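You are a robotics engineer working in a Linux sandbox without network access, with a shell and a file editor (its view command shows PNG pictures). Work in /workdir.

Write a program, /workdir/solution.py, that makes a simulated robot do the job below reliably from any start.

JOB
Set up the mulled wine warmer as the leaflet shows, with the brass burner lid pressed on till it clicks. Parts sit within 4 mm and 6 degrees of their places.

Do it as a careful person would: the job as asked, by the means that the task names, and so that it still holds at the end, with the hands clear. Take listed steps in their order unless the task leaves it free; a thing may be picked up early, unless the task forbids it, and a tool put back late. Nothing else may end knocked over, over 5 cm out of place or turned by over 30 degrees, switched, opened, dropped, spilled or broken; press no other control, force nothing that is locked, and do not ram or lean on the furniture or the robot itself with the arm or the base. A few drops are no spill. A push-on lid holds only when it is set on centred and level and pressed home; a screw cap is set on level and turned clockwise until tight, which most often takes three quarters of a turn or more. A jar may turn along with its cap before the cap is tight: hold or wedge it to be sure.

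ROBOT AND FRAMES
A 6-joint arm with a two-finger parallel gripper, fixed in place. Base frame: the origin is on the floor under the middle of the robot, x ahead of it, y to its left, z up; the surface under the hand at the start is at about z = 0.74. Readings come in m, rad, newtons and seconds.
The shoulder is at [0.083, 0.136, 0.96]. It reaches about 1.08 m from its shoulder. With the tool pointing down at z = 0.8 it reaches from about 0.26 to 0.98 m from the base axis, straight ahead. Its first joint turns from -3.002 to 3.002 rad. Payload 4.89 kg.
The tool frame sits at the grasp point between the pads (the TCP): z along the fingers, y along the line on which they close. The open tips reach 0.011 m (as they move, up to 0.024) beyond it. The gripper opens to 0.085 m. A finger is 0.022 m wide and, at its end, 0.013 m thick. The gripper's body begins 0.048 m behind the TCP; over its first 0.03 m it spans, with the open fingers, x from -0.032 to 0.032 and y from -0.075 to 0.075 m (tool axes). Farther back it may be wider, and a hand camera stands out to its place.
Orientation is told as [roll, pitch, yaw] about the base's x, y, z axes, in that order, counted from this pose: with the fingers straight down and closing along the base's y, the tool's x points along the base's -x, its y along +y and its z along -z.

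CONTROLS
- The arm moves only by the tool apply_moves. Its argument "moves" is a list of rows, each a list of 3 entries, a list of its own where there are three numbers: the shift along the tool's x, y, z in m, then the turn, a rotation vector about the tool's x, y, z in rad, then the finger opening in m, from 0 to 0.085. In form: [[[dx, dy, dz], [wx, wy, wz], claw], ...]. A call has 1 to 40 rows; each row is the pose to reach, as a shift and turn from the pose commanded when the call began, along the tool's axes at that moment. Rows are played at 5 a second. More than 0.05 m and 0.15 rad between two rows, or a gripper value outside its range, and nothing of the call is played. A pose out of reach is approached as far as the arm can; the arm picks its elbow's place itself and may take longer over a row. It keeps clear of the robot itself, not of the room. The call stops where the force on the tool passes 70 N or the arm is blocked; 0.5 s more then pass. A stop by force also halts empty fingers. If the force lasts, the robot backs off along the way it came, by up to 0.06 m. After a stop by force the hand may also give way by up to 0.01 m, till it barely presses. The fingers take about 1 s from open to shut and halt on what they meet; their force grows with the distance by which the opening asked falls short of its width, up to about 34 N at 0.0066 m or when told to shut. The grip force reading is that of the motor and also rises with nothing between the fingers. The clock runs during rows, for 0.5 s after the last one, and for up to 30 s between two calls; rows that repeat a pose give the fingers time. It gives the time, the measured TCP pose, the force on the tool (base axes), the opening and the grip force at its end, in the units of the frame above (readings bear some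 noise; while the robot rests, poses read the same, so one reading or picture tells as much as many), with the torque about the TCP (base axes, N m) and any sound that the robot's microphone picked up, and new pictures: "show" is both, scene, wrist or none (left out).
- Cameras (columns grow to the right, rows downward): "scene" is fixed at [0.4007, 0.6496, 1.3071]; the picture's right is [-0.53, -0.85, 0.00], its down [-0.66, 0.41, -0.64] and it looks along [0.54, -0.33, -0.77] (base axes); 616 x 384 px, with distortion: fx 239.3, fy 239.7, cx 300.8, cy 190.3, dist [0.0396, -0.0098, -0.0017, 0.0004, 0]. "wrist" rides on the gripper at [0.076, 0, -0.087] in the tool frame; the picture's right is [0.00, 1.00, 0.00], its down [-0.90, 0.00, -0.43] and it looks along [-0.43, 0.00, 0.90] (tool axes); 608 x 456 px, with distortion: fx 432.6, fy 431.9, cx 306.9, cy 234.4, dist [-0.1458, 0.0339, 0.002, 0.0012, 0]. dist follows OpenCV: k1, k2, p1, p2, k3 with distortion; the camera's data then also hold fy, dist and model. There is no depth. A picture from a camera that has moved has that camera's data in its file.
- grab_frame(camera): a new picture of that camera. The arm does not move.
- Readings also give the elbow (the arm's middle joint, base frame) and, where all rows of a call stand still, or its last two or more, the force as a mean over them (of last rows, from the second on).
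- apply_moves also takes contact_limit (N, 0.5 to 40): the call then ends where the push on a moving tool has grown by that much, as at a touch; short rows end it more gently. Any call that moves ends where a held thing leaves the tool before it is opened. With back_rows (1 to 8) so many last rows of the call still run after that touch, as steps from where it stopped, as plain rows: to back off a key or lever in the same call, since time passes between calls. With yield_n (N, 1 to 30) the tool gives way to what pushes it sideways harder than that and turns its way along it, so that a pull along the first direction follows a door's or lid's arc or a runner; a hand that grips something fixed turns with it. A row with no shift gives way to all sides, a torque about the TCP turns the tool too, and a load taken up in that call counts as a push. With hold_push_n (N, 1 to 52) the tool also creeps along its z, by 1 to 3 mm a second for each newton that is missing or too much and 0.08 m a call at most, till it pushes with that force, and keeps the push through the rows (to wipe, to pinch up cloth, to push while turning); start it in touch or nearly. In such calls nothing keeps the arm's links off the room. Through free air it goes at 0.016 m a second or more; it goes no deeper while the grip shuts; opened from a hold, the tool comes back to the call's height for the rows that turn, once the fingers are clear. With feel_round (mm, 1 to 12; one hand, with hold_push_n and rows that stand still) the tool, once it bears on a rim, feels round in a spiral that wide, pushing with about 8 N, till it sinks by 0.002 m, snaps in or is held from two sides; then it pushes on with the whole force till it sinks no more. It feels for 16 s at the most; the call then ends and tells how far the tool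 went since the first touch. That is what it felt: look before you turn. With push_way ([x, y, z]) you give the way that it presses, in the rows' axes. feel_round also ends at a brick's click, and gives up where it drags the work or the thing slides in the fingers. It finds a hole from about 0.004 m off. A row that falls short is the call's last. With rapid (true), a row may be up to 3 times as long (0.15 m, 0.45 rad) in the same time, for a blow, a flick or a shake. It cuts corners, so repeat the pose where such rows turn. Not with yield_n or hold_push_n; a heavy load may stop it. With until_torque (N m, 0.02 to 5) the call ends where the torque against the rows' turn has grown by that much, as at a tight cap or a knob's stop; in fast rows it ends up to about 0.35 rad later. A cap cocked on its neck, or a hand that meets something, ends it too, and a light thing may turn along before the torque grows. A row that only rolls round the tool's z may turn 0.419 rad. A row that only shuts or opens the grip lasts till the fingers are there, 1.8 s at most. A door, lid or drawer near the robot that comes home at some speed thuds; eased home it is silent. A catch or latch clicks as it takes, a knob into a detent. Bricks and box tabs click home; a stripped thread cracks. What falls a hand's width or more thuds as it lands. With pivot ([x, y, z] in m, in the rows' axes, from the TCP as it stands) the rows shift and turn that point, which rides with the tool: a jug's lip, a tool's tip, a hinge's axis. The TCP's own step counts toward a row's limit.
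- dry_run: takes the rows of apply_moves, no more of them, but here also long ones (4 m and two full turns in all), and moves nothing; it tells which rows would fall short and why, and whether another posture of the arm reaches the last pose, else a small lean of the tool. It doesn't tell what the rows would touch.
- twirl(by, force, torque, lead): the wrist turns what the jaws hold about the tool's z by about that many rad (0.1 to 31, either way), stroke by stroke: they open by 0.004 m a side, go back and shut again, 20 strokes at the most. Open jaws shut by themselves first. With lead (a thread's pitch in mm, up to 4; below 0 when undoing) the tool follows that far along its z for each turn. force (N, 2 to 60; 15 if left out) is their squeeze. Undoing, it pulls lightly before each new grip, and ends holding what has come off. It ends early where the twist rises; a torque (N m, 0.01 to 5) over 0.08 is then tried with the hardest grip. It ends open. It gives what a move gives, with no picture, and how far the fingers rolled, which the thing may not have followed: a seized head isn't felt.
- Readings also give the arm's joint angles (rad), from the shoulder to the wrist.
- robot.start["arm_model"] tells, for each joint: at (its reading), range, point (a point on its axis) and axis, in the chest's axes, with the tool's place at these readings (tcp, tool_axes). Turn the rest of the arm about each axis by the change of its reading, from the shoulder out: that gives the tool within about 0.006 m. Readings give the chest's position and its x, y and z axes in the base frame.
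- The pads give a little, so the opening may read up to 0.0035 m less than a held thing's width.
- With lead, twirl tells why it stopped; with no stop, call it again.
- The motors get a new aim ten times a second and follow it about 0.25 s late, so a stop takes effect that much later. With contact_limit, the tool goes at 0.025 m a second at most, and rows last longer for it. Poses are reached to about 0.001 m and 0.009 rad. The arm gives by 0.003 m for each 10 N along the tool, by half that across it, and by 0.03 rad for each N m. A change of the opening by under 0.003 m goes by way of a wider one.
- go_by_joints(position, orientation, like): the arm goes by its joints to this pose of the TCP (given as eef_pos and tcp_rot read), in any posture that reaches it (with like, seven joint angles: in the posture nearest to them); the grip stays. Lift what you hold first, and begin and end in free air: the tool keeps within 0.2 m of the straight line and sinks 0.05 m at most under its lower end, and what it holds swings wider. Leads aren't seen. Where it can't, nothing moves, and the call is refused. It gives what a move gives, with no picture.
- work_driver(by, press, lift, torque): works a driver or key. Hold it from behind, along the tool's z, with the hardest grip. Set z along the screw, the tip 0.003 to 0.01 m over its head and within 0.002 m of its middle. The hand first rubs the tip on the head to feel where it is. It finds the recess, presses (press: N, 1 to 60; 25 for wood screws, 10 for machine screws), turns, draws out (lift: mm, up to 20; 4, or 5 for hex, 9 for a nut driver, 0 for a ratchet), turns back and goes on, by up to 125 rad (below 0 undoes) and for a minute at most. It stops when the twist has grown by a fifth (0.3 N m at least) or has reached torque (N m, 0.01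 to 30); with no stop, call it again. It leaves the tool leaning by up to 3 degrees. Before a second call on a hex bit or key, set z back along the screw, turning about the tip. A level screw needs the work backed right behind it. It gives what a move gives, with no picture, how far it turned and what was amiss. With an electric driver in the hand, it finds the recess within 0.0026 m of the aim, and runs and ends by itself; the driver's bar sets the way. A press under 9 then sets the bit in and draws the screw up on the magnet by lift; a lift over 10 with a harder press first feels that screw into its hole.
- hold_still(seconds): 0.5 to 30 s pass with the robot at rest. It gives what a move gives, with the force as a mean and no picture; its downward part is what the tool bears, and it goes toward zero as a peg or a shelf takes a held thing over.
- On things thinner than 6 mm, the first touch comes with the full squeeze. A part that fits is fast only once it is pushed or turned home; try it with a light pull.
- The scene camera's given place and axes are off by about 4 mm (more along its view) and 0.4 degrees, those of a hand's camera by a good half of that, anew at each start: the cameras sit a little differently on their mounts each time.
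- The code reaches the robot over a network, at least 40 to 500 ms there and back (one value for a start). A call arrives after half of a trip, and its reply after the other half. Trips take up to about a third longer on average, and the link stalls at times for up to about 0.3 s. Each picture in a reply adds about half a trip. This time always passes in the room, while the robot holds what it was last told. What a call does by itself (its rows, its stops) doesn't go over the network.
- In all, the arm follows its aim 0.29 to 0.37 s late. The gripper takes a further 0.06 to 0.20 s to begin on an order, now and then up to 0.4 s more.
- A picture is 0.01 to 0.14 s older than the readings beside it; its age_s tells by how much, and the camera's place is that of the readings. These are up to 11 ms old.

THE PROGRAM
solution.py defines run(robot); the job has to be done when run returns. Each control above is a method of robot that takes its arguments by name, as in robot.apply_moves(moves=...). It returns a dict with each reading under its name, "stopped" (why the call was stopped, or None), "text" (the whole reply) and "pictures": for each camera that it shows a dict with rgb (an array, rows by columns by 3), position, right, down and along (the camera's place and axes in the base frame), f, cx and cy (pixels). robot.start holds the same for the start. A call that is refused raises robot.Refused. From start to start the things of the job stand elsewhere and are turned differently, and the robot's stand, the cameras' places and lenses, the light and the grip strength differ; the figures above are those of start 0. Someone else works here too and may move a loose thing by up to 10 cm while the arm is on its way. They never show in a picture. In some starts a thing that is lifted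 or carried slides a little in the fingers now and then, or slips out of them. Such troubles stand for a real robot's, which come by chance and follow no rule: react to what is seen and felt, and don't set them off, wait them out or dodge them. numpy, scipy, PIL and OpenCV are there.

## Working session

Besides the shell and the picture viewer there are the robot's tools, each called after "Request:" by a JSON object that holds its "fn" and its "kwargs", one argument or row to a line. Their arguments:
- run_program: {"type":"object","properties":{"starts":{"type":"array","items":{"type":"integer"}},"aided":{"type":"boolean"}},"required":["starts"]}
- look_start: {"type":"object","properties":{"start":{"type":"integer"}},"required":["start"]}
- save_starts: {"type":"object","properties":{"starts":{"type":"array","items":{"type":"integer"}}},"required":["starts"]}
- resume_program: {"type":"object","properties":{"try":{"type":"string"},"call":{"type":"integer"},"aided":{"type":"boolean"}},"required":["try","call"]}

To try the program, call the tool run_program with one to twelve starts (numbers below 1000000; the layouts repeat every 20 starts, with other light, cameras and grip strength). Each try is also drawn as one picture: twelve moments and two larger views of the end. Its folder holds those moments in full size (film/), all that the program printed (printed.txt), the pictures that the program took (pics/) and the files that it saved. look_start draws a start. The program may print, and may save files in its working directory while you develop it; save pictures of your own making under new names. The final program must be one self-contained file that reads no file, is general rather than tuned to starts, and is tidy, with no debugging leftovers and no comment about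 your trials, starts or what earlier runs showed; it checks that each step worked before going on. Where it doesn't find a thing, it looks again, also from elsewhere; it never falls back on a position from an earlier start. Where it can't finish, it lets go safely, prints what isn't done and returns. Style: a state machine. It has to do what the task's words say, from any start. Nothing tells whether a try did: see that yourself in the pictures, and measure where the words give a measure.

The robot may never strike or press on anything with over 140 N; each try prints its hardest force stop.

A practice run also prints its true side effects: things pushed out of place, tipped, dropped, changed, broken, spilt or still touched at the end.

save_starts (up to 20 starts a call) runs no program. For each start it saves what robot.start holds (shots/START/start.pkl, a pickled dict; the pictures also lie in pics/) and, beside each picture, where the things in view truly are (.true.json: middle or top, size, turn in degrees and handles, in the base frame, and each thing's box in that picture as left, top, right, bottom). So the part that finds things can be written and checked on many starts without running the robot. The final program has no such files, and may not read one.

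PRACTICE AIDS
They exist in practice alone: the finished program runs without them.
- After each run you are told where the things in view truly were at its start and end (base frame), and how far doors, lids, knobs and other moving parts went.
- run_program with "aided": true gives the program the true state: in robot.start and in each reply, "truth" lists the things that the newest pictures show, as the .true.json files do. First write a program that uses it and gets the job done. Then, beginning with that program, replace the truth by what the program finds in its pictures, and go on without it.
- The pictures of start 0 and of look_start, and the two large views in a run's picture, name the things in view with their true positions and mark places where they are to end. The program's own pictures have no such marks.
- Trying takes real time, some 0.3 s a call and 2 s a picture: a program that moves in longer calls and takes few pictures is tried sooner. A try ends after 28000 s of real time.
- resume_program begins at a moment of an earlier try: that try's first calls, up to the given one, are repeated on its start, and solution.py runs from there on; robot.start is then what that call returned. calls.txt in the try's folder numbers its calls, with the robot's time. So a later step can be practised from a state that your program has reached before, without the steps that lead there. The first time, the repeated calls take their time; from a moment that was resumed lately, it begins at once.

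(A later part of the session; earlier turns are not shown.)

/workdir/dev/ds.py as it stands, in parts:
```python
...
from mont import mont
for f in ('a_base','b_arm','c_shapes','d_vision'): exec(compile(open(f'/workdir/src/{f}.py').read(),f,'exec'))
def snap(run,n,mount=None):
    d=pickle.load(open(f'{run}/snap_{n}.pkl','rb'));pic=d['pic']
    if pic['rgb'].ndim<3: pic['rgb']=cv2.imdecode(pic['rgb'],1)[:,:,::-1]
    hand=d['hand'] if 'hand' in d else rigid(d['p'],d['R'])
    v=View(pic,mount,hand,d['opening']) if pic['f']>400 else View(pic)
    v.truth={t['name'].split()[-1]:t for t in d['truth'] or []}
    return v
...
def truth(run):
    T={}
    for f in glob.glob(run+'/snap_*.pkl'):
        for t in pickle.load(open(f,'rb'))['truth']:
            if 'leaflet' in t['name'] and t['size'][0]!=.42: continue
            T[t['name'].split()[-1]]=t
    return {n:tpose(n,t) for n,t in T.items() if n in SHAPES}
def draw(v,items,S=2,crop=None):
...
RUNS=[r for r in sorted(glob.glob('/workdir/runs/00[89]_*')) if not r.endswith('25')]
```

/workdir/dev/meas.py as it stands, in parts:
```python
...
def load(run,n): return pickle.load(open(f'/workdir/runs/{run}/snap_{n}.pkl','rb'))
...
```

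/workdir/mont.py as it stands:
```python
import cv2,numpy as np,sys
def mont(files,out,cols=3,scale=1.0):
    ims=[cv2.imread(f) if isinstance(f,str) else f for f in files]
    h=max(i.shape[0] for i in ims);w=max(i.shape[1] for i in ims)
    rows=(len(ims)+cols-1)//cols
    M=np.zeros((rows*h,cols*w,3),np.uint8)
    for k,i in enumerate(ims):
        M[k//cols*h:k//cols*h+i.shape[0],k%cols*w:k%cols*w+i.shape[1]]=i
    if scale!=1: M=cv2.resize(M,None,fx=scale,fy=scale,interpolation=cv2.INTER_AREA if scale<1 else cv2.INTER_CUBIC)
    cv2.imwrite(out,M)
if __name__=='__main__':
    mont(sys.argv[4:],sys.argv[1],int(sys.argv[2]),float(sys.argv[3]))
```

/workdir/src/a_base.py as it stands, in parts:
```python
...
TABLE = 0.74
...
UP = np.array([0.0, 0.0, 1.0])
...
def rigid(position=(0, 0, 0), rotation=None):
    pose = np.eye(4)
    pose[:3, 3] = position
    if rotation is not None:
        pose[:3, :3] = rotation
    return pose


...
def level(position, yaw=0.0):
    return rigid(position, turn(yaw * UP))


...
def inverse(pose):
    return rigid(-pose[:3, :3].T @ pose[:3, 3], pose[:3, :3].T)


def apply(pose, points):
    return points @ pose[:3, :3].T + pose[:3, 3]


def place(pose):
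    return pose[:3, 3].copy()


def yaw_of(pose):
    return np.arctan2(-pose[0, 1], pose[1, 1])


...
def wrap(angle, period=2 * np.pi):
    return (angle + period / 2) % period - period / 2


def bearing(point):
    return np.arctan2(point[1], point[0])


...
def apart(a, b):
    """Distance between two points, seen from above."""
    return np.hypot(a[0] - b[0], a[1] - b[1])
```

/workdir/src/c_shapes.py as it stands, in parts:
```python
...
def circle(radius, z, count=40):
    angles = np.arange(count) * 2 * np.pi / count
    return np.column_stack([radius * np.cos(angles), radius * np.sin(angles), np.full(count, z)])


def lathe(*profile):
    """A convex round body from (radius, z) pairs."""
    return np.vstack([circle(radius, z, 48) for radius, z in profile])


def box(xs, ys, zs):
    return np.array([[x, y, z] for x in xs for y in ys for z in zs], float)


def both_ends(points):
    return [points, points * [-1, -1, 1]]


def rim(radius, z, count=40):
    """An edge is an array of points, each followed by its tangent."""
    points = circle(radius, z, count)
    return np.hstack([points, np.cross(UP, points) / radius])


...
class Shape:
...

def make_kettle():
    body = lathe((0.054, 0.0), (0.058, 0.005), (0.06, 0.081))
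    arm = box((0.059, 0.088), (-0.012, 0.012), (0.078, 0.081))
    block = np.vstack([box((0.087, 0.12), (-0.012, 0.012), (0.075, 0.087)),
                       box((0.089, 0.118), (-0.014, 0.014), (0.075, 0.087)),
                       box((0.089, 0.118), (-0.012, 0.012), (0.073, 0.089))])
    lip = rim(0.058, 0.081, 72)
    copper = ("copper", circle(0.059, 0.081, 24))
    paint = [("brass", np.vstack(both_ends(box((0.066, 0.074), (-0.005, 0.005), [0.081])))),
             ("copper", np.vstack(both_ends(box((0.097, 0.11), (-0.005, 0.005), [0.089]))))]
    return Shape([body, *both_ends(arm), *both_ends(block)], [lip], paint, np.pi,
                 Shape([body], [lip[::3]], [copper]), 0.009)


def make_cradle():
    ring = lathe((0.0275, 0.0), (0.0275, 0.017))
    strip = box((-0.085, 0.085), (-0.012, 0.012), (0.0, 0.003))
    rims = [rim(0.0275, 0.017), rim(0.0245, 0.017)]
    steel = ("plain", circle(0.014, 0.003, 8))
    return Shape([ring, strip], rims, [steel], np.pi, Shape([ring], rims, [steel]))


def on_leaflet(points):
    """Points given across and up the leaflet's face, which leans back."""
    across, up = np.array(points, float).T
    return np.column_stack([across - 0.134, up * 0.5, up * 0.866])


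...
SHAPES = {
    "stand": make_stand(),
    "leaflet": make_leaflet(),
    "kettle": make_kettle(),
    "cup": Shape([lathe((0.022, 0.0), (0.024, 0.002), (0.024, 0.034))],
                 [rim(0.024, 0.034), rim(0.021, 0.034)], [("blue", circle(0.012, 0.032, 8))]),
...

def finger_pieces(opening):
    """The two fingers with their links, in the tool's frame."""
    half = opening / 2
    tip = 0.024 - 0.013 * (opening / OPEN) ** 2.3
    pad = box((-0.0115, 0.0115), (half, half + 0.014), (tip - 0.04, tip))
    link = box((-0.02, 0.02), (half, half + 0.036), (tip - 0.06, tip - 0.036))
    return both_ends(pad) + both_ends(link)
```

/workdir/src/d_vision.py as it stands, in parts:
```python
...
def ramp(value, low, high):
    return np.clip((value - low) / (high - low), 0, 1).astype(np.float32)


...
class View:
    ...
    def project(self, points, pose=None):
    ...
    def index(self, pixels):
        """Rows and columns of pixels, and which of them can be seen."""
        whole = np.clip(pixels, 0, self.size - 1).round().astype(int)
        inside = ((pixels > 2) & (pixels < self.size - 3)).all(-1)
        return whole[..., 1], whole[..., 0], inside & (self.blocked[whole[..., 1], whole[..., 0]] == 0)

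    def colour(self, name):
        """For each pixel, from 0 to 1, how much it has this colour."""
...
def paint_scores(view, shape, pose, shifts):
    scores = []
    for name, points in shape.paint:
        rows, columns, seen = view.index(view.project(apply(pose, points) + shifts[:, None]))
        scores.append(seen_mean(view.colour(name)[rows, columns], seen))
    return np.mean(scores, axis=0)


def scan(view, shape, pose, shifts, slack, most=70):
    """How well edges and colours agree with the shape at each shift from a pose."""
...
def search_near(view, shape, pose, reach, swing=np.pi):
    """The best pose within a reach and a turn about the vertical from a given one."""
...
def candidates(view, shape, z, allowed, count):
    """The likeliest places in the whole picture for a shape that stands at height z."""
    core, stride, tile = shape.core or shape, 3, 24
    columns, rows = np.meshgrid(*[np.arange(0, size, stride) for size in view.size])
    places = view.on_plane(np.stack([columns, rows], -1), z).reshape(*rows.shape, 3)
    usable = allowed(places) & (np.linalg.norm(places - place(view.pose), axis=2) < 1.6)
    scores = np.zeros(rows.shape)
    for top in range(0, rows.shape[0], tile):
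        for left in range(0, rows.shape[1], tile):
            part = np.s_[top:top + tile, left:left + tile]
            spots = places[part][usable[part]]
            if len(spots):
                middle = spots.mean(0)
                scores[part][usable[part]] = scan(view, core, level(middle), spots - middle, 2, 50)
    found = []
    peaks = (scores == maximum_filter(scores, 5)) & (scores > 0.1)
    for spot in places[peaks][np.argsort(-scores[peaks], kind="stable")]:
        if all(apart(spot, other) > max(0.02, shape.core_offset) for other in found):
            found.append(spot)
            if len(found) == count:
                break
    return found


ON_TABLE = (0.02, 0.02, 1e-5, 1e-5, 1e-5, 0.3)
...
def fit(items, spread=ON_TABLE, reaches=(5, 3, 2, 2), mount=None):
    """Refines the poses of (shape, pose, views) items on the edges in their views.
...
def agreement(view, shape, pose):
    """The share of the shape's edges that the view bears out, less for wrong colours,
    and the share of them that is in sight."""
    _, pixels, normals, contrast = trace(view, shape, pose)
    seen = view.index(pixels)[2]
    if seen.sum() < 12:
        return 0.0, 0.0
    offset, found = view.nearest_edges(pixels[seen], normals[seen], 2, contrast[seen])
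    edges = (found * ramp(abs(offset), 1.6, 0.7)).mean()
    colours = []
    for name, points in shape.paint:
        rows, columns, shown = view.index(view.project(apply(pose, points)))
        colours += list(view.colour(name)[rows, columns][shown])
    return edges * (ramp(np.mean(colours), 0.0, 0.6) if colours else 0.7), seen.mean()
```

View /tmp/a.png

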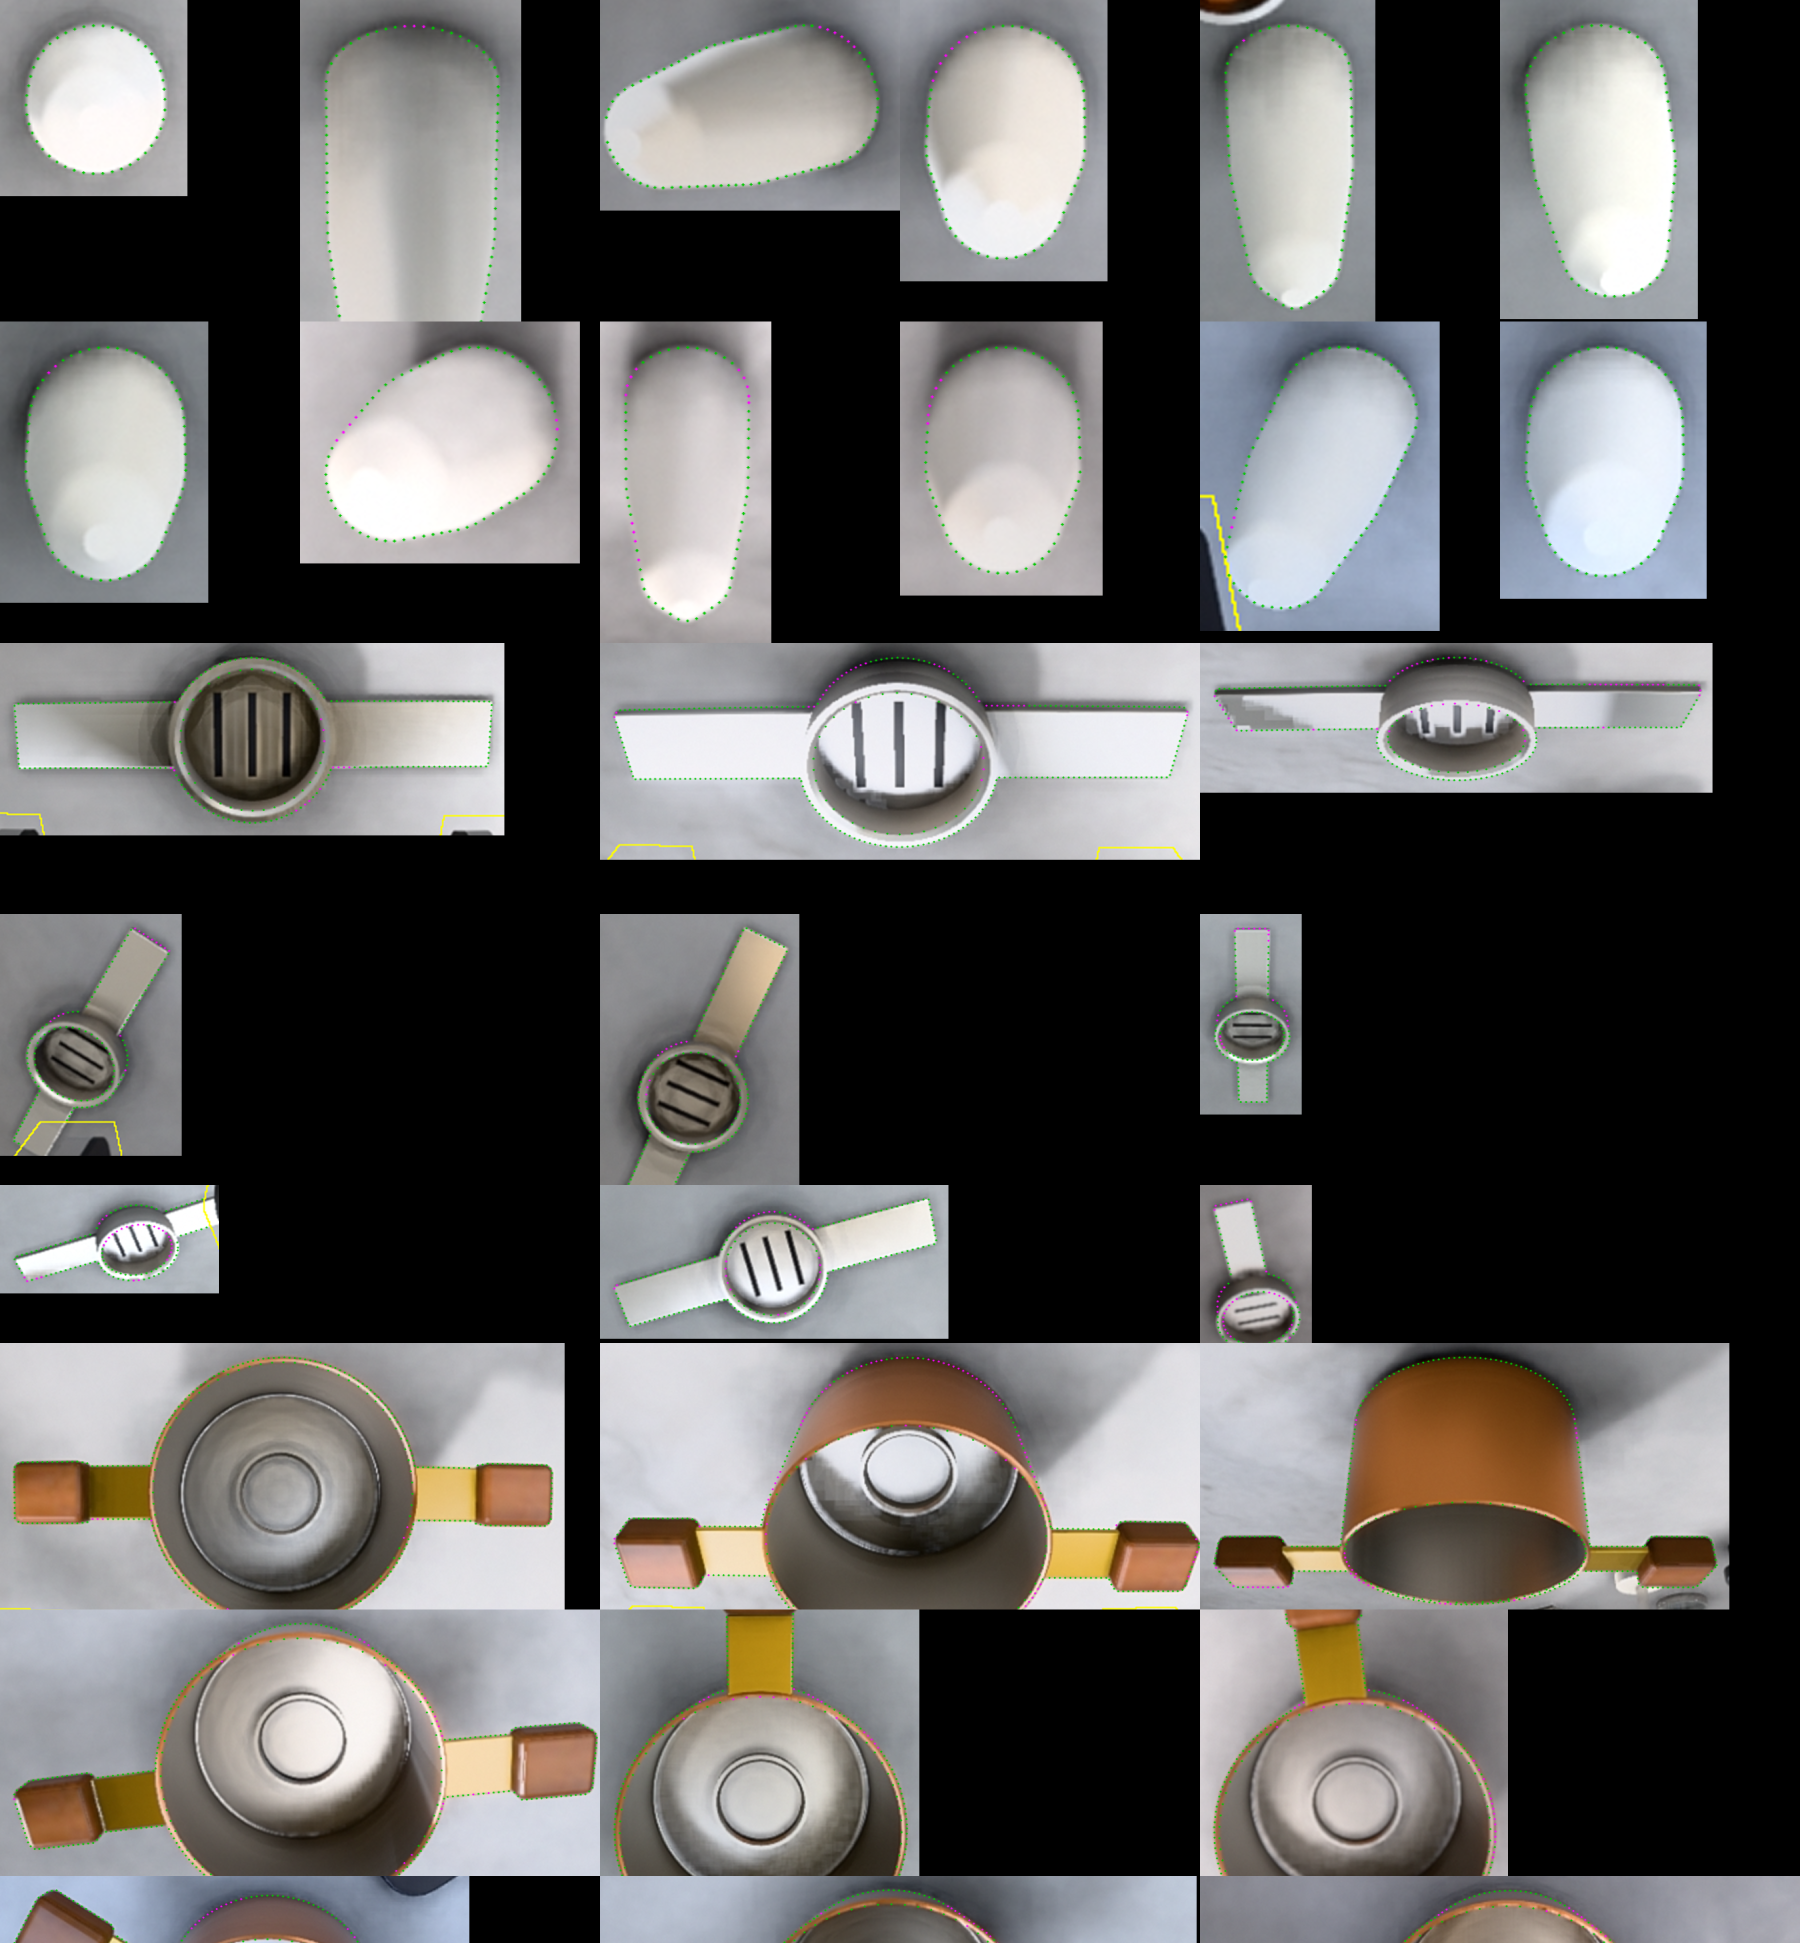

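```bash
cd /workdir && python3 - <<'EOF'
s=open('src/c_shapes.py').read()
a=s.index('def make_kettle');b=s.index('def on_leaflet')
s=s[:a]+'''def make_kettle():
    body = lathe((0.055, 0.0), (0.059, 0.004), (0.06, 0.08))
    arm = box((0.059, 0.088), (-0.012, 0.012), (0.077, 0.08))
    block = np.vstack([box((0.0874, 0.1197), (-0.0114, 0.0114), (0.074, 0.0868)),
                       box((0.0897, 0.1174), (-0.0136, 0.0136), (0.074, 0.0868)),
                       box((0.0897, 0.1174), (-0.0114, 0.0114), (0.0717, 0.089))])
    lip = rim(0.058, 0.08, 72)
    copper = ("copper", circle(0.059, 0.08, 24))
    paint = [("brass", np.vstack(both_ends(box((0.066, 0.074), (-0.005, 0.005), [0.08])))),
             ("copper", np.vstack(both_ends(box((0.097, 0.11), (-0.005, 0.005), [0.089]))))]
    return Shape([body, *both_ends(arm), *both_ends(block)], [lip], paint, np.pi,
                 Shape([body], [lip[::3]], [copper]), 0.009)


def make_cradle():
    ring = lathe((0.0269, 0.0), (0.0276, 0.017))
    strip = box((-0.0853, 0.0853), (-0.0117, 0.0117), (0.0, 0.003))
    rims = [rim(0.0275, 0.017), rim(0.024, 0.016)]
    steel = ("plain", circle(0.014, 0.003, 8))
    return Shape([ring, strip], rims, [steel], np.pi, Shape([ring], rims, [steel]))


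'''+s[b:]
a=s.index('    "cup": Shape');b=s.index('def finger_pieces')
s=s[:a]+'''    "cup": Shape([lathe((0.0225, 0.0), (0.0242, 0.0015), (0.0242, 0.0344))],
                 [rim(0.024, 0.0344), rim(0.0208, 0.0344)], [("blue", circle(0.012, 0.032, 8))]),
    "lid": Shape([lathe((0.0274, 0.0), (0.0274, 0.0104)), lathe((0.016, 0.01), (0.016, 0.022))],
                 [rim(0.0107, 0.0224)], [("brass", circle(0.022, 0.01, 12))]),
    "basket": Shape([lathe((0.0186, 0.0), (0.0194, 0.005), (0.0194, 0.05)), lathe((0.02, 0.05), (0.02, 0.0583))],
                    [rim(0.02, 0.0583), rim(0.0168, 0.0583)], [("copper", circle(0.011, 0.055, 10))]),
    "cradle": make_cradle(),
    "loaf": Shape([lathe((0.021, 0.0), (0.0228, 0.002), (0.0202, 0.05), (0.013, 0.092), (0.0046, 0.102))],
                  paint=[("smooth", np.outer((0.01, 0.03, 0.05, 0.07, 0.085), UP))]),
}


'''+s[b:]
open('src/c_shapes.py','w').write(s)
EOF
cd dev && cat > t2.py <<'EOF'
from ds import *
CAL=pickle.load(open('cal.pkl','rb'))
PAN=['pan%d'%k for k in range(5)]
for run in RUNS[int(sys.argv[1]):int(sys.argv[2])]:
    m,_,T=CAL[run];V={n:snap(run,n,m) for n in ['scene']+PAN};S=place(T['stand']);line=run[-2:];t0=time.process_time()
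    for n,sh in SHAPES.items():
        r=''
        for k,v in V.items():
            vis=v.index(v.project(apply(T[n],(sh.core or sh).paint[0][1])))[2].mean()>.8
            if not vis: r+='.';continue
            c=candidates(v,sh,TABLE,lambda p:np.hypot(p[...,0]-S[0],p[...,1]-S[1])<.7,8)
            hit=[i for i,p in enumerate(c) if apart(p,place(T[n]))<max(.015,sh.core_offset)]
            r+=str(hit[0]) if hit else 'X'
        line+=f' {n[:3]}:{r}'
    print(line,round(time.process_time()-t0),flush=True)
EOF
export OMP_NUM_THREADS=1; (python3 t2.py 0 10 >/tmp/1 & python3 t2.py 10 19 >/tmp/2; wait); cat /tmp/1 /tmp/2
python3 - <<'EOF'
import pickle,glob,numpy as np
d=pickle.load(open('/workdir/shots/0/start.pkl','rb'));print(d['arm_model']); print(d.keys())
names={}
for f in glob.glob('/workdir/runs/008_start20/snap*.pkl'):
    for t in pickle.load(open(f,'rb'))['truth']: names[t['name']]=t
for n,t in names.items(): print(n,t['centre'],t['size'],t['yaw'])
EOF
```

```text
20 sta:0..... lea:X.112. ket:000... cup:0..000 lid:0...00 bas:X..000 cra:1..000 loa:00000. 9
21 sta:00000. lea:X..22. ket:000... cup:0...00 lid:0..000 bas:X..000 cra:0.0000 loa:0..000 11
22 sta:0..... lea:7.211. ket:000... cup:0.0000 lid:0..000 bas:0..000 cra:0...1. loa:0.0000 10
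23 sta:00000. lea:X...3. ket:0..0.. cup:0..000 lid:0.0000 bas:0...00 cra:1..000 loa:1..000 10
24 sta:0000.. lea:X.111. ket:000... cup:0...00 lid:0..000 bas:0...00 cra:0..100 loa:3..0.. 9
26 sta:0.01.. lea:4.312. ket:000... cup:X..000 lid:0..000 bas:4..000 cra:7..000 loa:X.0000 10
27 sta:0000.. lea:X..2.. ket:X00... cup:0...00 lid:0...00 bas:0..000 cra:0.0000 loa:X..000 10
28 sta:0.11.. lea:X.122. ket:000... cup:0.0000 lid:0..000 bas:0..00. cra:5.000. loa:0..0.. 9
29 sta:00000. lea:X.332. ket:000... cup:0..000 lid:0..00. bas:0...0. cra:7.0000 loa:X..000 11
30 sta:0.2... lea:XX211. ket:000... cup:0..000 lid:0..000 bas:2.0000 cra:4..000 loa:00000. 11
31 sta:0..... lea:4.111. ket:000... cup:0000.. lid:00000. bas:7..000 cra:X..000 loa:0.0000 11
32 sta:0.00.. lea:X..21. ket:000... cup:0...00 lid:0....0 bas:0..000 cra:X...00 loa:0..000 8
33 sta:0..... lea:X.111. ket:0.0... cup:00000. lid:0..000 bas:0..000 cra:1.100. loa:0..000 10
34 sta:0..... lea:X.211. ket:000... cup:0..000 lid:0..0.. bas:0..000 cra:4.0000 loa:0..000 9
35 sta:0..... lea:X.111. ket:000... cup:0..00. lid:0..000 bas:0..000 cra:1.1000 loa:X..000 9
36 sta:0..... lea:X..22. ket:000... cup:0...00 lid:0..000 bas:0.0000 cra:00110. loa:0...00 9
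37 sta:0..... lea:X.211. ket:000... cup:0.000. lid:0..000 bas:0..000 cra:1..100 loa:0.0000 9
38 sta:0..... lea:3221.. ket:X00... cup:00000. lid:0.0000 bas:2.0000 cra:1021.. loa:0.000. 10
39 sta:0..... lea:3..22. ket:0000.. cup:00000. lid:0.0000 bas:0..000 cra:1..000 loa:X.0000 10
{'at': [-0.1679, -0.03072, 0.0, 1.8504, 1.81933, 1.57097, -0.16773], 'range': [[-2.96706, 2.96706], [-1.65806, 1.95477], [0.0, 0.0], [0.03491, 2.86234], [-1.15192, 4.76475], [-2.96706, 2.96706], [-3.05433, 3.05433]], 'point': [[0.06, 0.0, 0.0], [0.0831, 0.1361, 0.0], [0.0831, 0.1361, 0.0], [0.0483, 0.0091, 0.4248], [0.4229, -0.0544, 0.3282], [0.4441, 0.0708, 0.3282], [0.5426, 0.0541, 0.2282]], 'axis': [[0.0, 0.0, 1.0], [0.1671, 0.9859, 0.0], [0.0, 0.0, 0.0], [0.1671, 0.9859, 0.0], [-0.1671, -0.9859, 0.0], [-0.9859, 0.1671, 0.0003], [-0.0004, -0.0001, -1.0]], 'slides': [False, False, False, False, False, False, False], 'tcp': [0.5426, 0.0541, 0.0861], 'tool_axes': [[-1.0, 0.0002, 0.0004], [0.0002, 1.0, -0.0001], [-0.0004, -0.0001, -1.0]]}
dict_keys(['stopped', 'text', 'time', 'eef_pos', 'tcp_rot', 'ft_force', 'ft_torque', 'opening', 'grip_force', 'joint angles', 'elbow', 'chest position', 'chest axes', 'pictures', 'arm_model'])
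iron warmer stand [0.527, 0.148, 0.825] [0.2, 0.12, 0.17] 91.0
fuel cup [0.633, -0.074, 0.757] [0.048, 0.048, 0.034] 119.0
copper kettle [0.571, 0.544, 0.784] [0.24, 0.12, 0.089] 140.0
spice basket [0.543, 0.0, 0.769] [0.04, 0.04, 0.058] 68.0
sugar cradle [0.69, -0.226, 0.748] [0.171, 0.055, 0.017] -43.0
sugar loaf [0.713, 0.119, 0.791] [0.046, 0.046, 0.102] -86.0
brass burner lid [0.399, 0.03, 0.751] [0.055, 0.055, 0.022] 148.0
leaflet [0.946, 0.175, 0.873] [0.42, 0.193, 0.265] -81.0
plunger [0.585, 0.795, 0.789] [0.042, 0.042, 0.099] -90.0
palm knob [0.495, 0.8, 0.757] [0.04, 0.04, 0.034] 0.0
clear press barrel [0.585, 0.895, 0.795] [0.052, 0.052, 0.11] 0.0
press cap [0.465, 0.9, 0.754] [0.06, 0.06, 0.028] 0.0
```

```bash
cd /workdir/dev && python3 - <<'EOF'
from ds import *
s=set()
for f in glob.glob('/workdir/shots/*/start.pkl'):
    d=pickle.load(open(f,'rb'));s.add((tuple(np.round(d['chest position'],3)),tuple(d['arm_model']['point'][0]),round(d['eef_pos'][2],1)))
print(s)
for run in RUNS:
    names={}
    for f in glob.glob(run+'/snap*.pkl'):
        for t in pickle.load(open(f,'rb'))['truth']: names[t['name']+str(t['size'][0])]=t
    T=truth(run);k=place(T['kettle']);o=[]
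    for n,t in names.items():
        if n.split()[-1].rstrip('0123456789.') in SHAPES and not('leaflet' in n and t['size'][0]!=.42): continue
        loc=abs(apply(inverse(level(t['centre'],np.radians(t['yaw']))),k))[:2]-np.array(t['size'][:2])/2
        o.append((round(np.linalg.norm(np.maximum(loc,0)),3),t['name'][:12],t['size'][2]))
    L=T['leaflet'];dl={}
    for n in T:
        if n=='leaflet': continue
        loc=abs(apply(inverse(L@rigid([-.134,.0965,0])),place(T[n])))[:2]-[.21,.0965];dl[n]=round(np.linalg.norm(np.maximum(loc,0)),3)
    print(run[-2:],[(float(a),b,c) for a,b,c in sorted(o)[:2]],'| leaf',[(n,float(x)) for n,x in dl.items() if x<.13],'k-s',round(apart(k,place(T['stand'])),2))
EOF
```

```text
{((np.float64(-0.0), np.float64(0.0), np.float64(0.96)), (0.06, 0.0, 0.0), 1.0), ((np.float64(-0.0), np.float64(-0.0), np.float64(0.96)), (0.06, 0.0, 0.0), 1.1)}
20 [(0.23, 'plunger', 0.099), (0.243, 'palm knob', 0.034)] | leaf [] k-s 0.4
21 [(0.35, 'plunger', 0.099)] | leaf [('cradle', 0.103), ('loaf', 0.121)] k-s 0.23
22 [(0.35, 'plunger', 0.099), (0.363, 'palm knob', 0.034)] | leaf [('cup', 0.126)] k-s 0.28
23 [] | leaf [('loaf', 0.106)] k-s 0.18
24 [(0.323, 'plunger', 0.099), (0.345, 'palm knob', 0.034)] | leaf [('loaf', 0.078)] k-s 0.29
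26 [(0.368, 'plunger', 0.099)] | leaf [('loaf', 0.075)] k-s 0.27
27 [(0.371, 'plunger', 0.099)] | leaf [] k-s 0.27
28 [] | leaf [('kettle', 0.122), ('loaf', 0.1)] k-s 0.3
29 [(0.357, 'plunger', 0.099)] | leaf [('kettle', 0.121), ('lid', 0.123)] k-s 0.24
30 [] | leaf [('basket', 0.099), ('loaf', 0.079)] k-s 0.28
31 [(0.328, 'plunger', 0.099), (0.336, 'palm knob', 0.034)] | leaf [] k-s 0.33
32 [(0.38, 'plunger', 0.099)] | leaf [] k-s 0.24
33 [(0.288, 'plunger', 0.099), (0.348, 'palm knob', 0.034)] | leaf [('cup', 0.117)] k-s 0.47
34 [(0.381, 'plunger', 0.099)] | leaf [('cradle', 0.119), ('lid', 0.082)] k-s 0.26
35 [] | leaf [('cup', 0.089)] k-s 0.28
36 [(0.274, 'plunger', 0.099)] | leaf [('basket', 0.129), ('cradle', 0.101)] k-s 0.37
37 [(0.261, 'plunger', 0.099)] | leaf [('cup', 0.083), ('loaf', 0.049)] k-s 0.34
38 [] | leaf [('cup', 0.106)] k-s 0.35
39 [(0.293, 'plunger', 0.099), (0.306, 'palm knob', 0.034)] | leaf [('cup', 0.115), ('loaf', 0.121)] k-s 0.25
```

```bash
cd /workdir && cat > src/e_finder.py <<'EOF'
# ---------------------------------------------------------------- finding things

@dataclass
class Sighting:
    pose: np.ndarray
    score: float = 0.0


def settle(shape, pose, views, spread=ON_TABLE, reaches=(5, 3, 2, 2)):
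    """Fits a shape from a guess and scores it on the two views that show it best."""
    pose, = fit([(shape, pose, views)], spread, reaches)
    rated = [agreement(view, shape, pose) for view in views]
    scores = sorted((score * ramp(share, 0.05, 0.3) for score, share in rated if share > 0.05), reverse=True)
    return Sighting(pose, float(np.mean(scores[:2])) if scores else 0.0)


def best_of(sightings, enough):
    """The first sighting that is good enough, else the best one."""
    best = None
    for sighting in sightings:
        if best is None or sighting.score > best.score:
            best = sighting
        if best.score >= enough:
            break
    return best


def sightings_in(views, shape, allowed, facing=None, count=4):
    """Fits a shape at the likely places on the table in these views, the likeliest first."""
    lists = [candidates(view, shape, TABLE, allowed, count) for view in views]
    spots = sorted(((rank, -score, number, tuple(spot)) for number, found in enumerate(lists)
                    for rank, (score, spot) in enumerate(found)))
    for _, _, number, spot in spots:
        view = views[number]
        if facing is None:
            pose = search_near(view, shape, level(spot), shape.core_offset)
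        else:
            pose = search_near(view, shape, level(spot, bearing(spot - facing) - np.pi / 2), shape.core_offset, 1.4)
        first = settle(shape, pose, [view])
        if first.score > 0.3 and allowed(place(first.pose)):
            yield settle(shape, first.pose, views, reaches=(4, 2, 2))


def sightings_near(view, shape, pose):
    """Fits a shape where it was last, then in wider and wider circles round that place."""
    yield settle(shape, pose, [view])
    yield settle(shape, search_near(view, shape, pose, 0.02, 0.3), [view])
    yield from sightings_in([view], shape, lambda spots: apart(spots, place(pose)) < 0.16)


EOF
python3 - <<'EOF'
s=open('/workdir/src/d_vision.py').read()
s=s.replace('''    for spot in places[peaks][np.argsort(-scores[peaks], kind="stable")]:
        if all(apart(spot, other) > max(0.02, shape.core_offset) for other in found):
            found.append(spot)
''','''    for score, spot in sorted(zip(scores[peaks], places[peaks]), key=lambda peak: -peak[0]):
        if all(apart(spot, other) > max(0.02, shape.core_offset) for _, other in found):
            found.append((score, spot))
''')
open('/workdir/src/d_vision.py','w').write(s)
s=open('/workdir/src/a_base.py').read()
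s=s.replace('''    """Distance between two points, seen from above."""
    return np.hypot(a[0] - b[0], a[1] - b[1])''','''    """Distance between points, seen from above."""
    return np.linalg.norm(np.subtract(a, b)[..., :2], axis=-1)''')
open('/workdir/src/a_base.py','w').write(s)
EOF
cd dev && sed -i "s/'d_vision')/'d_vision','e_finder')/" ds.py && cat > t3.py <<'EOF'
from ds import *
CAL=pickle.load(open('cal.pkl','rb'))
PAN=['pan%d'%k for k in range(5)]
for run in RUNS[int(sys.argv[1]):int(sys.argv[2])]:
    m,_,T=CAL[run];V=[snap(run,n,m) for n in PAN];S=place(T['stand']);line=run[-2:];t0=time.process_time()
    def rep(n,s):
        global t0
        if s is None: return f' {n[:3]}:NONE'
        e=apart(place(s.pose),place(T[n]))*1e3;a=np.degrees(wrap(yaw_of(s.pose)-yaw_of(T[n]),SHAPES[n].period)) if SHAPES[n].period else 0
        t=time.process_time()-t0;t0+=t
        return f" {n[:3]}:{s.score:.2f},{e:.0f}{'!!' if e>12 or abs(a)>5 else ''},{t:.0f}s"
    sc=snap(run,'scene')
    line+=rep('stand',best_of(sightings_in([sc],SHAPES['stand'],lambda p:apart(p,[0,0,0])<1.1),.7))
    known=[]
    for n in ['stand','kettle','cup','lid','basket','loaf','cradle','leaflet']:
        def ok(p):
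            r=apart(p,S)<.75
            for k in known: r&=apart(p,k)>.04
            return r
        s=best_of(sightings_in(V,SHAPES[n],ok,S if n=='leaflet' else None),.75)
        line+=rep(n,s)
        if s: known.append(place(s.pose))
    print(line,flush=True)
EOF
export OMP_NUM_THREADS=1; (python3 t3.py 0 10 >/tmp/1 & python3 t3.py 10 19 >/tmp/2; wait); cat /tmp/1 /tmp/2
```

```text
20 sta:1.00,2,1s sta:1.00,1,4s ket:0.91,2,3s cup:0.93,1,1s lid:0.99,1,1s bas:0.83,1,1s loa:1.00,1,2s cra:0.85,2,3s lea:0.81,8,11s
21 sta:0.95,6,1s sta:0.99,1,4s ket:0.86,1,3s cup:0.95,0,1s lid:1.00,1,2s bas:0.76,1,2s loa:1.00,1,3s cra:0.94,1,3s lea:0.77,1,19s
22 sta:0.95,3,1s sta:0.99,1,4s ket:0.84,2,3s cup:0.92,1,1s lid:1.00,1,2s bas:0.66,1,3s loa:0.93,1,3s cra:0.55,3,8s lea:0.80,6,13s
23 sta:1.00,9,1s sta:1.00,1,4s ket:0.87,1,3s cup:0.87,1,1s lid:0.98,2,2s bas:0.63,1,4s loa:1.00,2,2s cra:0.88,1,2s lea:0.78,13!!,14s
24 sta:1.00,5,1s sta:0.99,1,4s ket:0.86,0,3s cup:0.92,1,1s lid:0.78,2,2s bas:0.53,904!!,4s loa:0.89,2,3s cra:0.75,1,3s lea:0.82,5,8s
26 sta:0.95,9,1s sta:1.00,1,4s ket:0.87,1,3s cup:0.95,0,1s lid:1.00,0,2s bas:0.92,1,2s loa:1.00,1,2s cra:0.89,1,3s lea:0.81,5,12s
27 sta:0.97,13!!,1s sta:1.00,0,4s ket:0.87,1,3s cup:0.94,0,1s lid:1.00,1,2s bas:0.76,0,2s loa:0.95,0,3s cra:0.87,1,3s lea:0.85,6,9s
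28 sta:0.98,7,1s sta:1.00,0,3s ket:0.88,0,2s cup:0.78,1,1s lid:1.00,1,1s bas:0.83,1,1s loa:1.00,1,2s cra:0.83,1,2s lea:0.77,4,5s
29 sta:0.95,12,1s sta:0.99,1,3s ket:0.79,0,2s cup:0.93,1,1s lid:0.98,1,1s bas:0.57,2,4s loa:1.00,1,2s cra:0.87,1,3s lea:0.75,5,16s
30 sta:0.97,6,1s sta:1.00,1,4s ket:0.87,1,3s cup:0.95,0,1s lid:1.00,1,1s bas:0.93,1,2s loa:0.94,1,2s cra:0.93,1,3s lea:0.78,4,11s
31 sta:0.95,8,1s sta:0.99,2,4s ket:0.86,1,3s cup:0.87,1,1s lid:1.00,1,2s bas:0.93,1,2s loa:1.00,1,2s cra:0.85,1,3s lea:0.79,5,9s
32 sta:0.84,6,1s sta:1.00,0,4s ket:0.89,1,3s cup:0.89,1,1s lid:1.00,0,2s bas:0.81,1,2s loa:1.00,1,2s cra:0.92,1,3s lea:0.81,6,13s
33 sta:1.00,3,1s sta:1.00,1,5s ket:0.92,2,3s cup:0.95,1,1s lid:1.00,1,2s bas:0.76,2,2s loa:1.00,2,2s cra:0.80,2,3s lea:0.81,8,5s
34 sta:1.00,3,1s sta:1.00,1,4s ket:0.83,2,3s cup:0.90,1,1s lid:0.98,1,2s bas:0.71,0,4s loa:1.00,1,2s cra:0.90,0,3s lea:0.84,2,13s
35 sta:1.00,2,1s sta:0.99,1,3s ket:0.89,1,2s cup:0.78,1,1s lid:0.98,1,1s bas:0.82,0,1s loa:0.99,1,2s cra:0.89,1,2s lea:0.68,7,27s
36 sta:0.97,1,1s sta:1.00,1,5s ket:0.91,1,3s cup:0.96,1,1s lid:1.00,1,1s bas:0.92,1,2s loa:1.00,1,2s cra:0.85,1,3s lea:0.80,3,13s
37 sta:0.92,4,1s sta:0.99,0,6s ket:0.89,1,3s cup:0.96,0,1s lid:1.00,0,2s bas:0.78,1,2s loa:1.00,1,2s cra:0.87,1,3s lea:0.76,5,12s
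38 sta:0.90,8,1s sta:1.00,1,3s ket:0.89,1,2s cup:0.94,1,1s lid:0.99,1,1s bas:0.88,1,1s loa:1.00,1,1s cra:0.76,1,2s lea:0.83,4,11s
39 sta:0.99,6,1s sta:1.00,1,4s ket:0.84,1,3s cup:0.94,1,1s lid:1.00,2,1s bas:0.77,1,1s loa:0.94,1,2s cra:0.84,1,2s lea:0.83,6,13s
```

```bash
cd /workdir/dev && cat > v1.py <<'EOF'
from ds import *
CAL=pickle.load(open('cal.pkl','rb'))
n=sys.argv[1];ims=[]
for run in RUNS:
    if run[-2:] not in sys.argv[2:]: continue
    m,_,T=CAL[run];row=[]
    for k in ['pan%d'%k for k in range(5)]+[n]:
        v=snap(run,k,m);a=agreement(v,SHAPES[n],T[n])
        if a[1]<.3: continue
        c=v.project(apply(T[n],SHAPES[n].corners));lo=np.maximum(c.min(0)-10,0).astype(int);hi=(c.max(0)+10).astype(int)
        raw=v.rgb[lo[1]:hi[1],lo[0]:hi[0],::-1];S=max(1,200//max(raw.shape[:2]))
        d=draw(v,[(SHAPES[n],T[n])],S)[lo[1]*S:hi[1]*S,lo[0]*S:hi[0]*S]
        im=np.hstack([cv2.resize(raw,None,fx=S,fy=S,interpolation=cv2.INTER_CUBIC),d]).copy()
        col=paint_scores(v,SHAPES[n],T[n],np.zeros((1,3)))[0]
        cv2.putText(im,f'{run[-2:]} {k} {a[0]:.2f} c{col:.2f}',(2,12),0,.45,(0,0,255));row.append(im)
    ims+=(row+[np.zeros((1,1,3),np.uint8)]*4)[:4]
mont(ims,'/tmp/a.png',4)
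EOF
python3 v1.py basket 22 23 24 29 34
```

```text
(no output)
```

View /tmp/a.png

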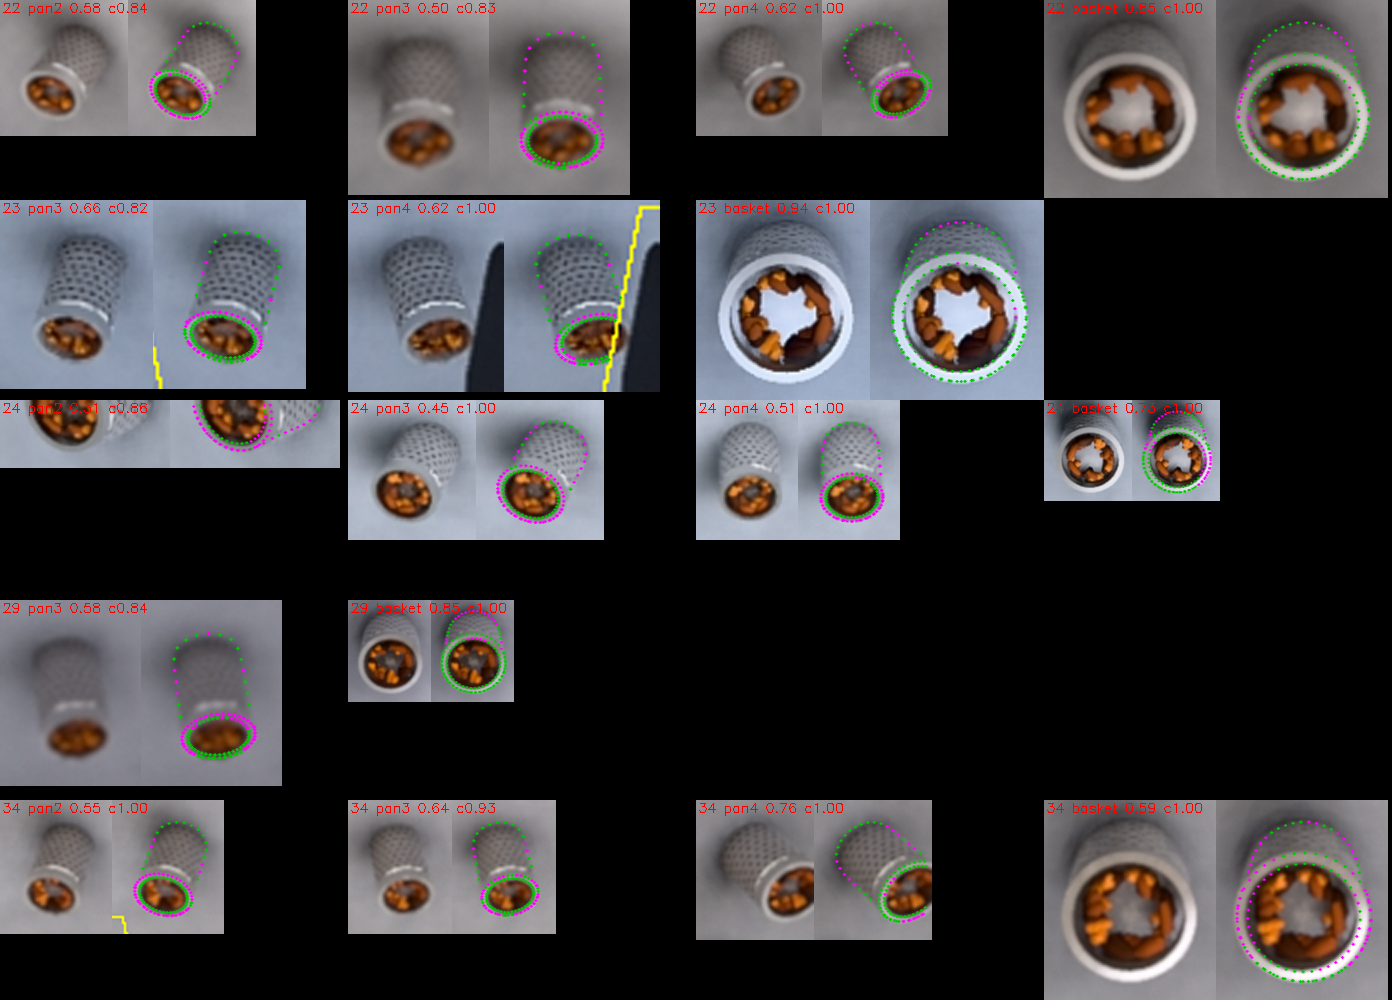

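```bash
cd /workdir && python3 - <<'EOF'
s=open('src/c_shapes.py').read()
s=s.replace('''[rim(0.02, 0.0583), rim(0.0168, 0.0583)], [("copper", circle(0.011, 0.055, 10))]),''','''[rim(0.0168, 0.0583, 60)],
                    [("copper", circle(0.011, 0.055, 10)), ("plain", circle(0.0205, 0.058, 12))]),''')
open('src/c_shapes.py','w').write(s)
s=open('src/d_vision.py').read()
a=s.index('    colours = []\n    for name, points in shape.paint:\n        rows, columns, shown')
s=s[:a]+'''    for name, points in shape.paint:
        rows, columns, shown = view.index(view.project(apply(pose, points)))
        edges *= ramp(view.colour(name)[rows, columns][shown].mean(), 0.0, 0.6) if shown.any() else 0.8
    return edges, seen.mean()


'''
s=s.replace("    return np.mean(scores, axis=0)\n","    return np.prod(np.maximum(scores, 0.02), axis=0) ** (1 / len(scores))\n")
open('src/d_vision.py','w').write(s)
EOF
cd dev && cat > t4.py <<'EOF'
from ds import *
CAL=pickle.load(open('cal.pkl','rb'))
PAN=['pan%d'%k for k in range(5)]
for run in RUNS[int(sys.argv[1]):int(sys.argv[2])]:
    m,_,T=CAL[run];V=[snap(run,n,m) for n in PAN];S=place(T['stand']);line=run[-2:]
    for n in ['kettle','cup','lid','basket','loaf','cradle']:
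        al=list(sightings_in(V,SHAPES[n],lambda p:apart(p,S)<.75))
        good=[s.score for s in al if apart(place(s.pose),place(T[n]))<.006];bad=[s for s in al if apart(place(s.pose),place(T[n]))>.015]
        b=max(bad,key=lambda s:s.score) if bad else None
        w=[k for k in T if b and apart(place(b.pose),place(T[k]))<.05]
        near=settle(SHAPES[n],T[n],[snap(run,n,m)]).score
        line+=f" {n[:3]} {max(good+[0]):.2f}/{b.score if b else 0:.2f}{w[0][:2] if w else '  '} n{near:.2f}"
    print(line,flush=True)
EOF
export OMP_NUM_THREADS=1; (python3 t4.py 0 10 >/tmp/1 & python3 t4.py 10 19 >/tmp/2; wait); cat /tmp/1 /tmp/2
```

```text
20 ket 0.91/0.00   n0.93 cup 0.93/0.30st n0.94 lid 0.99/0.00   n0.97 bas 0.83/0.45   n0.95 loa 1.00/0.54   n0.90 cra 0.86/0.59st n0.93
21 ket 0.86/0.18   n0.93 cup 0.96/0.23   n0.96 lid 1.00/0.49   n0.97 bas 0.85/0.43   n0.93 loa 1.00/0.52   n0.97 cra 0.94/0.59st n0.88
22 ket 0.84/0.00   n0.87 cup 0.92/0.29   n0.90 lid 1.00/0.00   n0.88 bas 0.83/0.40   n0.95 loa 0.94/0.58   n0.92 cra 0.55/0.53st n0.83
23 ket 0.69/0.00   n0.87 cup 0.88/0.33st n0.95 lid 0.99/0.00   n0.97 bas 0.87/0.55   n0.95 loa 1.00/0.53   n1.00 cra 0.88/0.66   n0.87
24 ket 0.86/0.00   n0.90 cup 0.93/0.48   n0.90 lid 0.78/0.57   n0.97 bas 0.78/0.33   n0.94 loa 0.90/0.52   n0.89 cra 0.75/0.51st n0.76
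26 ket 0.87/0.15ke n0.92 cup 0.95/0.64   n0.94 lid 1.00/0.35   n0.97 bas 0.92/0.40   n0.97 loa 1.00/0.58   n1.00 cra 0.89/0.60   n0.83
27 ket 0.87/0.00   n0.93 cup 0.94/0.00   n0.96 lid 1.00/0.00   n0.96 bas 0.86/0.47   n0.94 loa 0.95/0.49   n0.97 cra 0.87/0.51st n0.93
28 ket 0.88/0.00   n0.97 cup 0.78/0.42   n0.93 lid 1.00/0.00   n0.96 bas 0.88/0.50   n0.83 loa 1.00/0.56   n0.96 cra 0.83/0.56   n0.86
29 ket 0.78/0.00   n0.86 cup 0.93/0.42   n0.93 lid 0.98/0.45   n0.97 bas 0.87/0.40   n0.90 loa 1.00/0.57   n1.00 cra 0.87/0.48st n0.71
30 ket 0.87/0.00   n0.94 cup 0.95/0.49   n0.95 lid 1.00/0.61   n0.97 bas 0.92/0.39   n0.78 loa 0.95/0.53   n0.89 cra 0.93/0.51st n0.90
31 ket 0.86/0.00   n0.84 cup 0.87/0.27   n0.94 lid 1.00/0.27ke n0.98 bas 0.92/0.45   n0.95 loa 1.00/0.55   n1.00 cra 0.85/0.59   n0.79
32 ket 0.89/0.00   n0.90 cup 0.90/0.35   n0.95 lid 1.00/0.00   n0.94 bas 0.89/0.44   n0.87 loa 1.00/0.52   n0.99 cra 0.92/0.53st n0.89
33 ket 0.93/0.00   n0.83 cup 0.97/0.00   n0.97 lid 1.00/0.00   n0.94 bas 0.87/0.57   n0.81 loa 1.00/0.50   n1.00 cra 0.80/0.59st n0.87
34 ket 0.83/0.00   n0.08 cup 0.90/0.55   n0.96 lid 0.98/0.25   n0.98 bas 0.84/0.42le n0.93 loa 1.00/0.49   n1.00 cra 0.90/0.46st n0.87
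35 ket 0.89/0.00   n0.81 cup 0.78/0.42st n0.96 lid 0.98/0.18   n0.96 bas 0.87/0.50   n0.95 loa 0.99/0.46   n1.00 cra 0.89/0.56st n0.91
36 ket 0.91/0.00   n0.95 cup 0.96/0.58st n0.96 lid 1.00/0.00   n0.96 bas 0.90/0.53   n0.81 loa 1.00/0.54   n1.00 cra 0.85/0.58st n0.86
37 ket 0.89/0.00   n0.39 cup 0.96/0.46   n0.91 lid 1.00/0.28   n0.97 bas 0.82/0.42   n0.97 loa 1.00/0.55   n0.99 cra 0.88/0.61st n0.94
38 ket 0.89/0.00   n0.93 cup 0.94/0.33   n0.96 lid 0.99/0.00   n0.95 bas 0.90/0.45   n0.93 loa 1.00/0.64   n1.00 cra 0.76/0.48st n0.86
39 ket 0.84/0.16   n0.74 cup 0.94/0.00   n0.95 lid 1.00/0.00   n0.91 bas 0.84/0.44   n0.90 loa 0.94/0.52   n0.90 cra 0.84/0.58st n0.83
```

```bash
cd /workdir/dev && python3 v1.py kettle 34 37 23 && cp /tmp/a.png /tmp/b.png && python3 v1.py cradle 22 24 29 && python3 -c "
import cv2,numpy as np
a,b=cv2.imread('/tmp/b.png'),cv2.imread('/tmp/a.png');w=1800
cv2.imwrite('/tmp/a.png',np.vstack([cv2.resize(i,(w,int(i.shape[0]*w/i.shape[1])),interpolation=cv2.INTER_AREA) for i in (a,b)]))"
```

```text
(no output)
```

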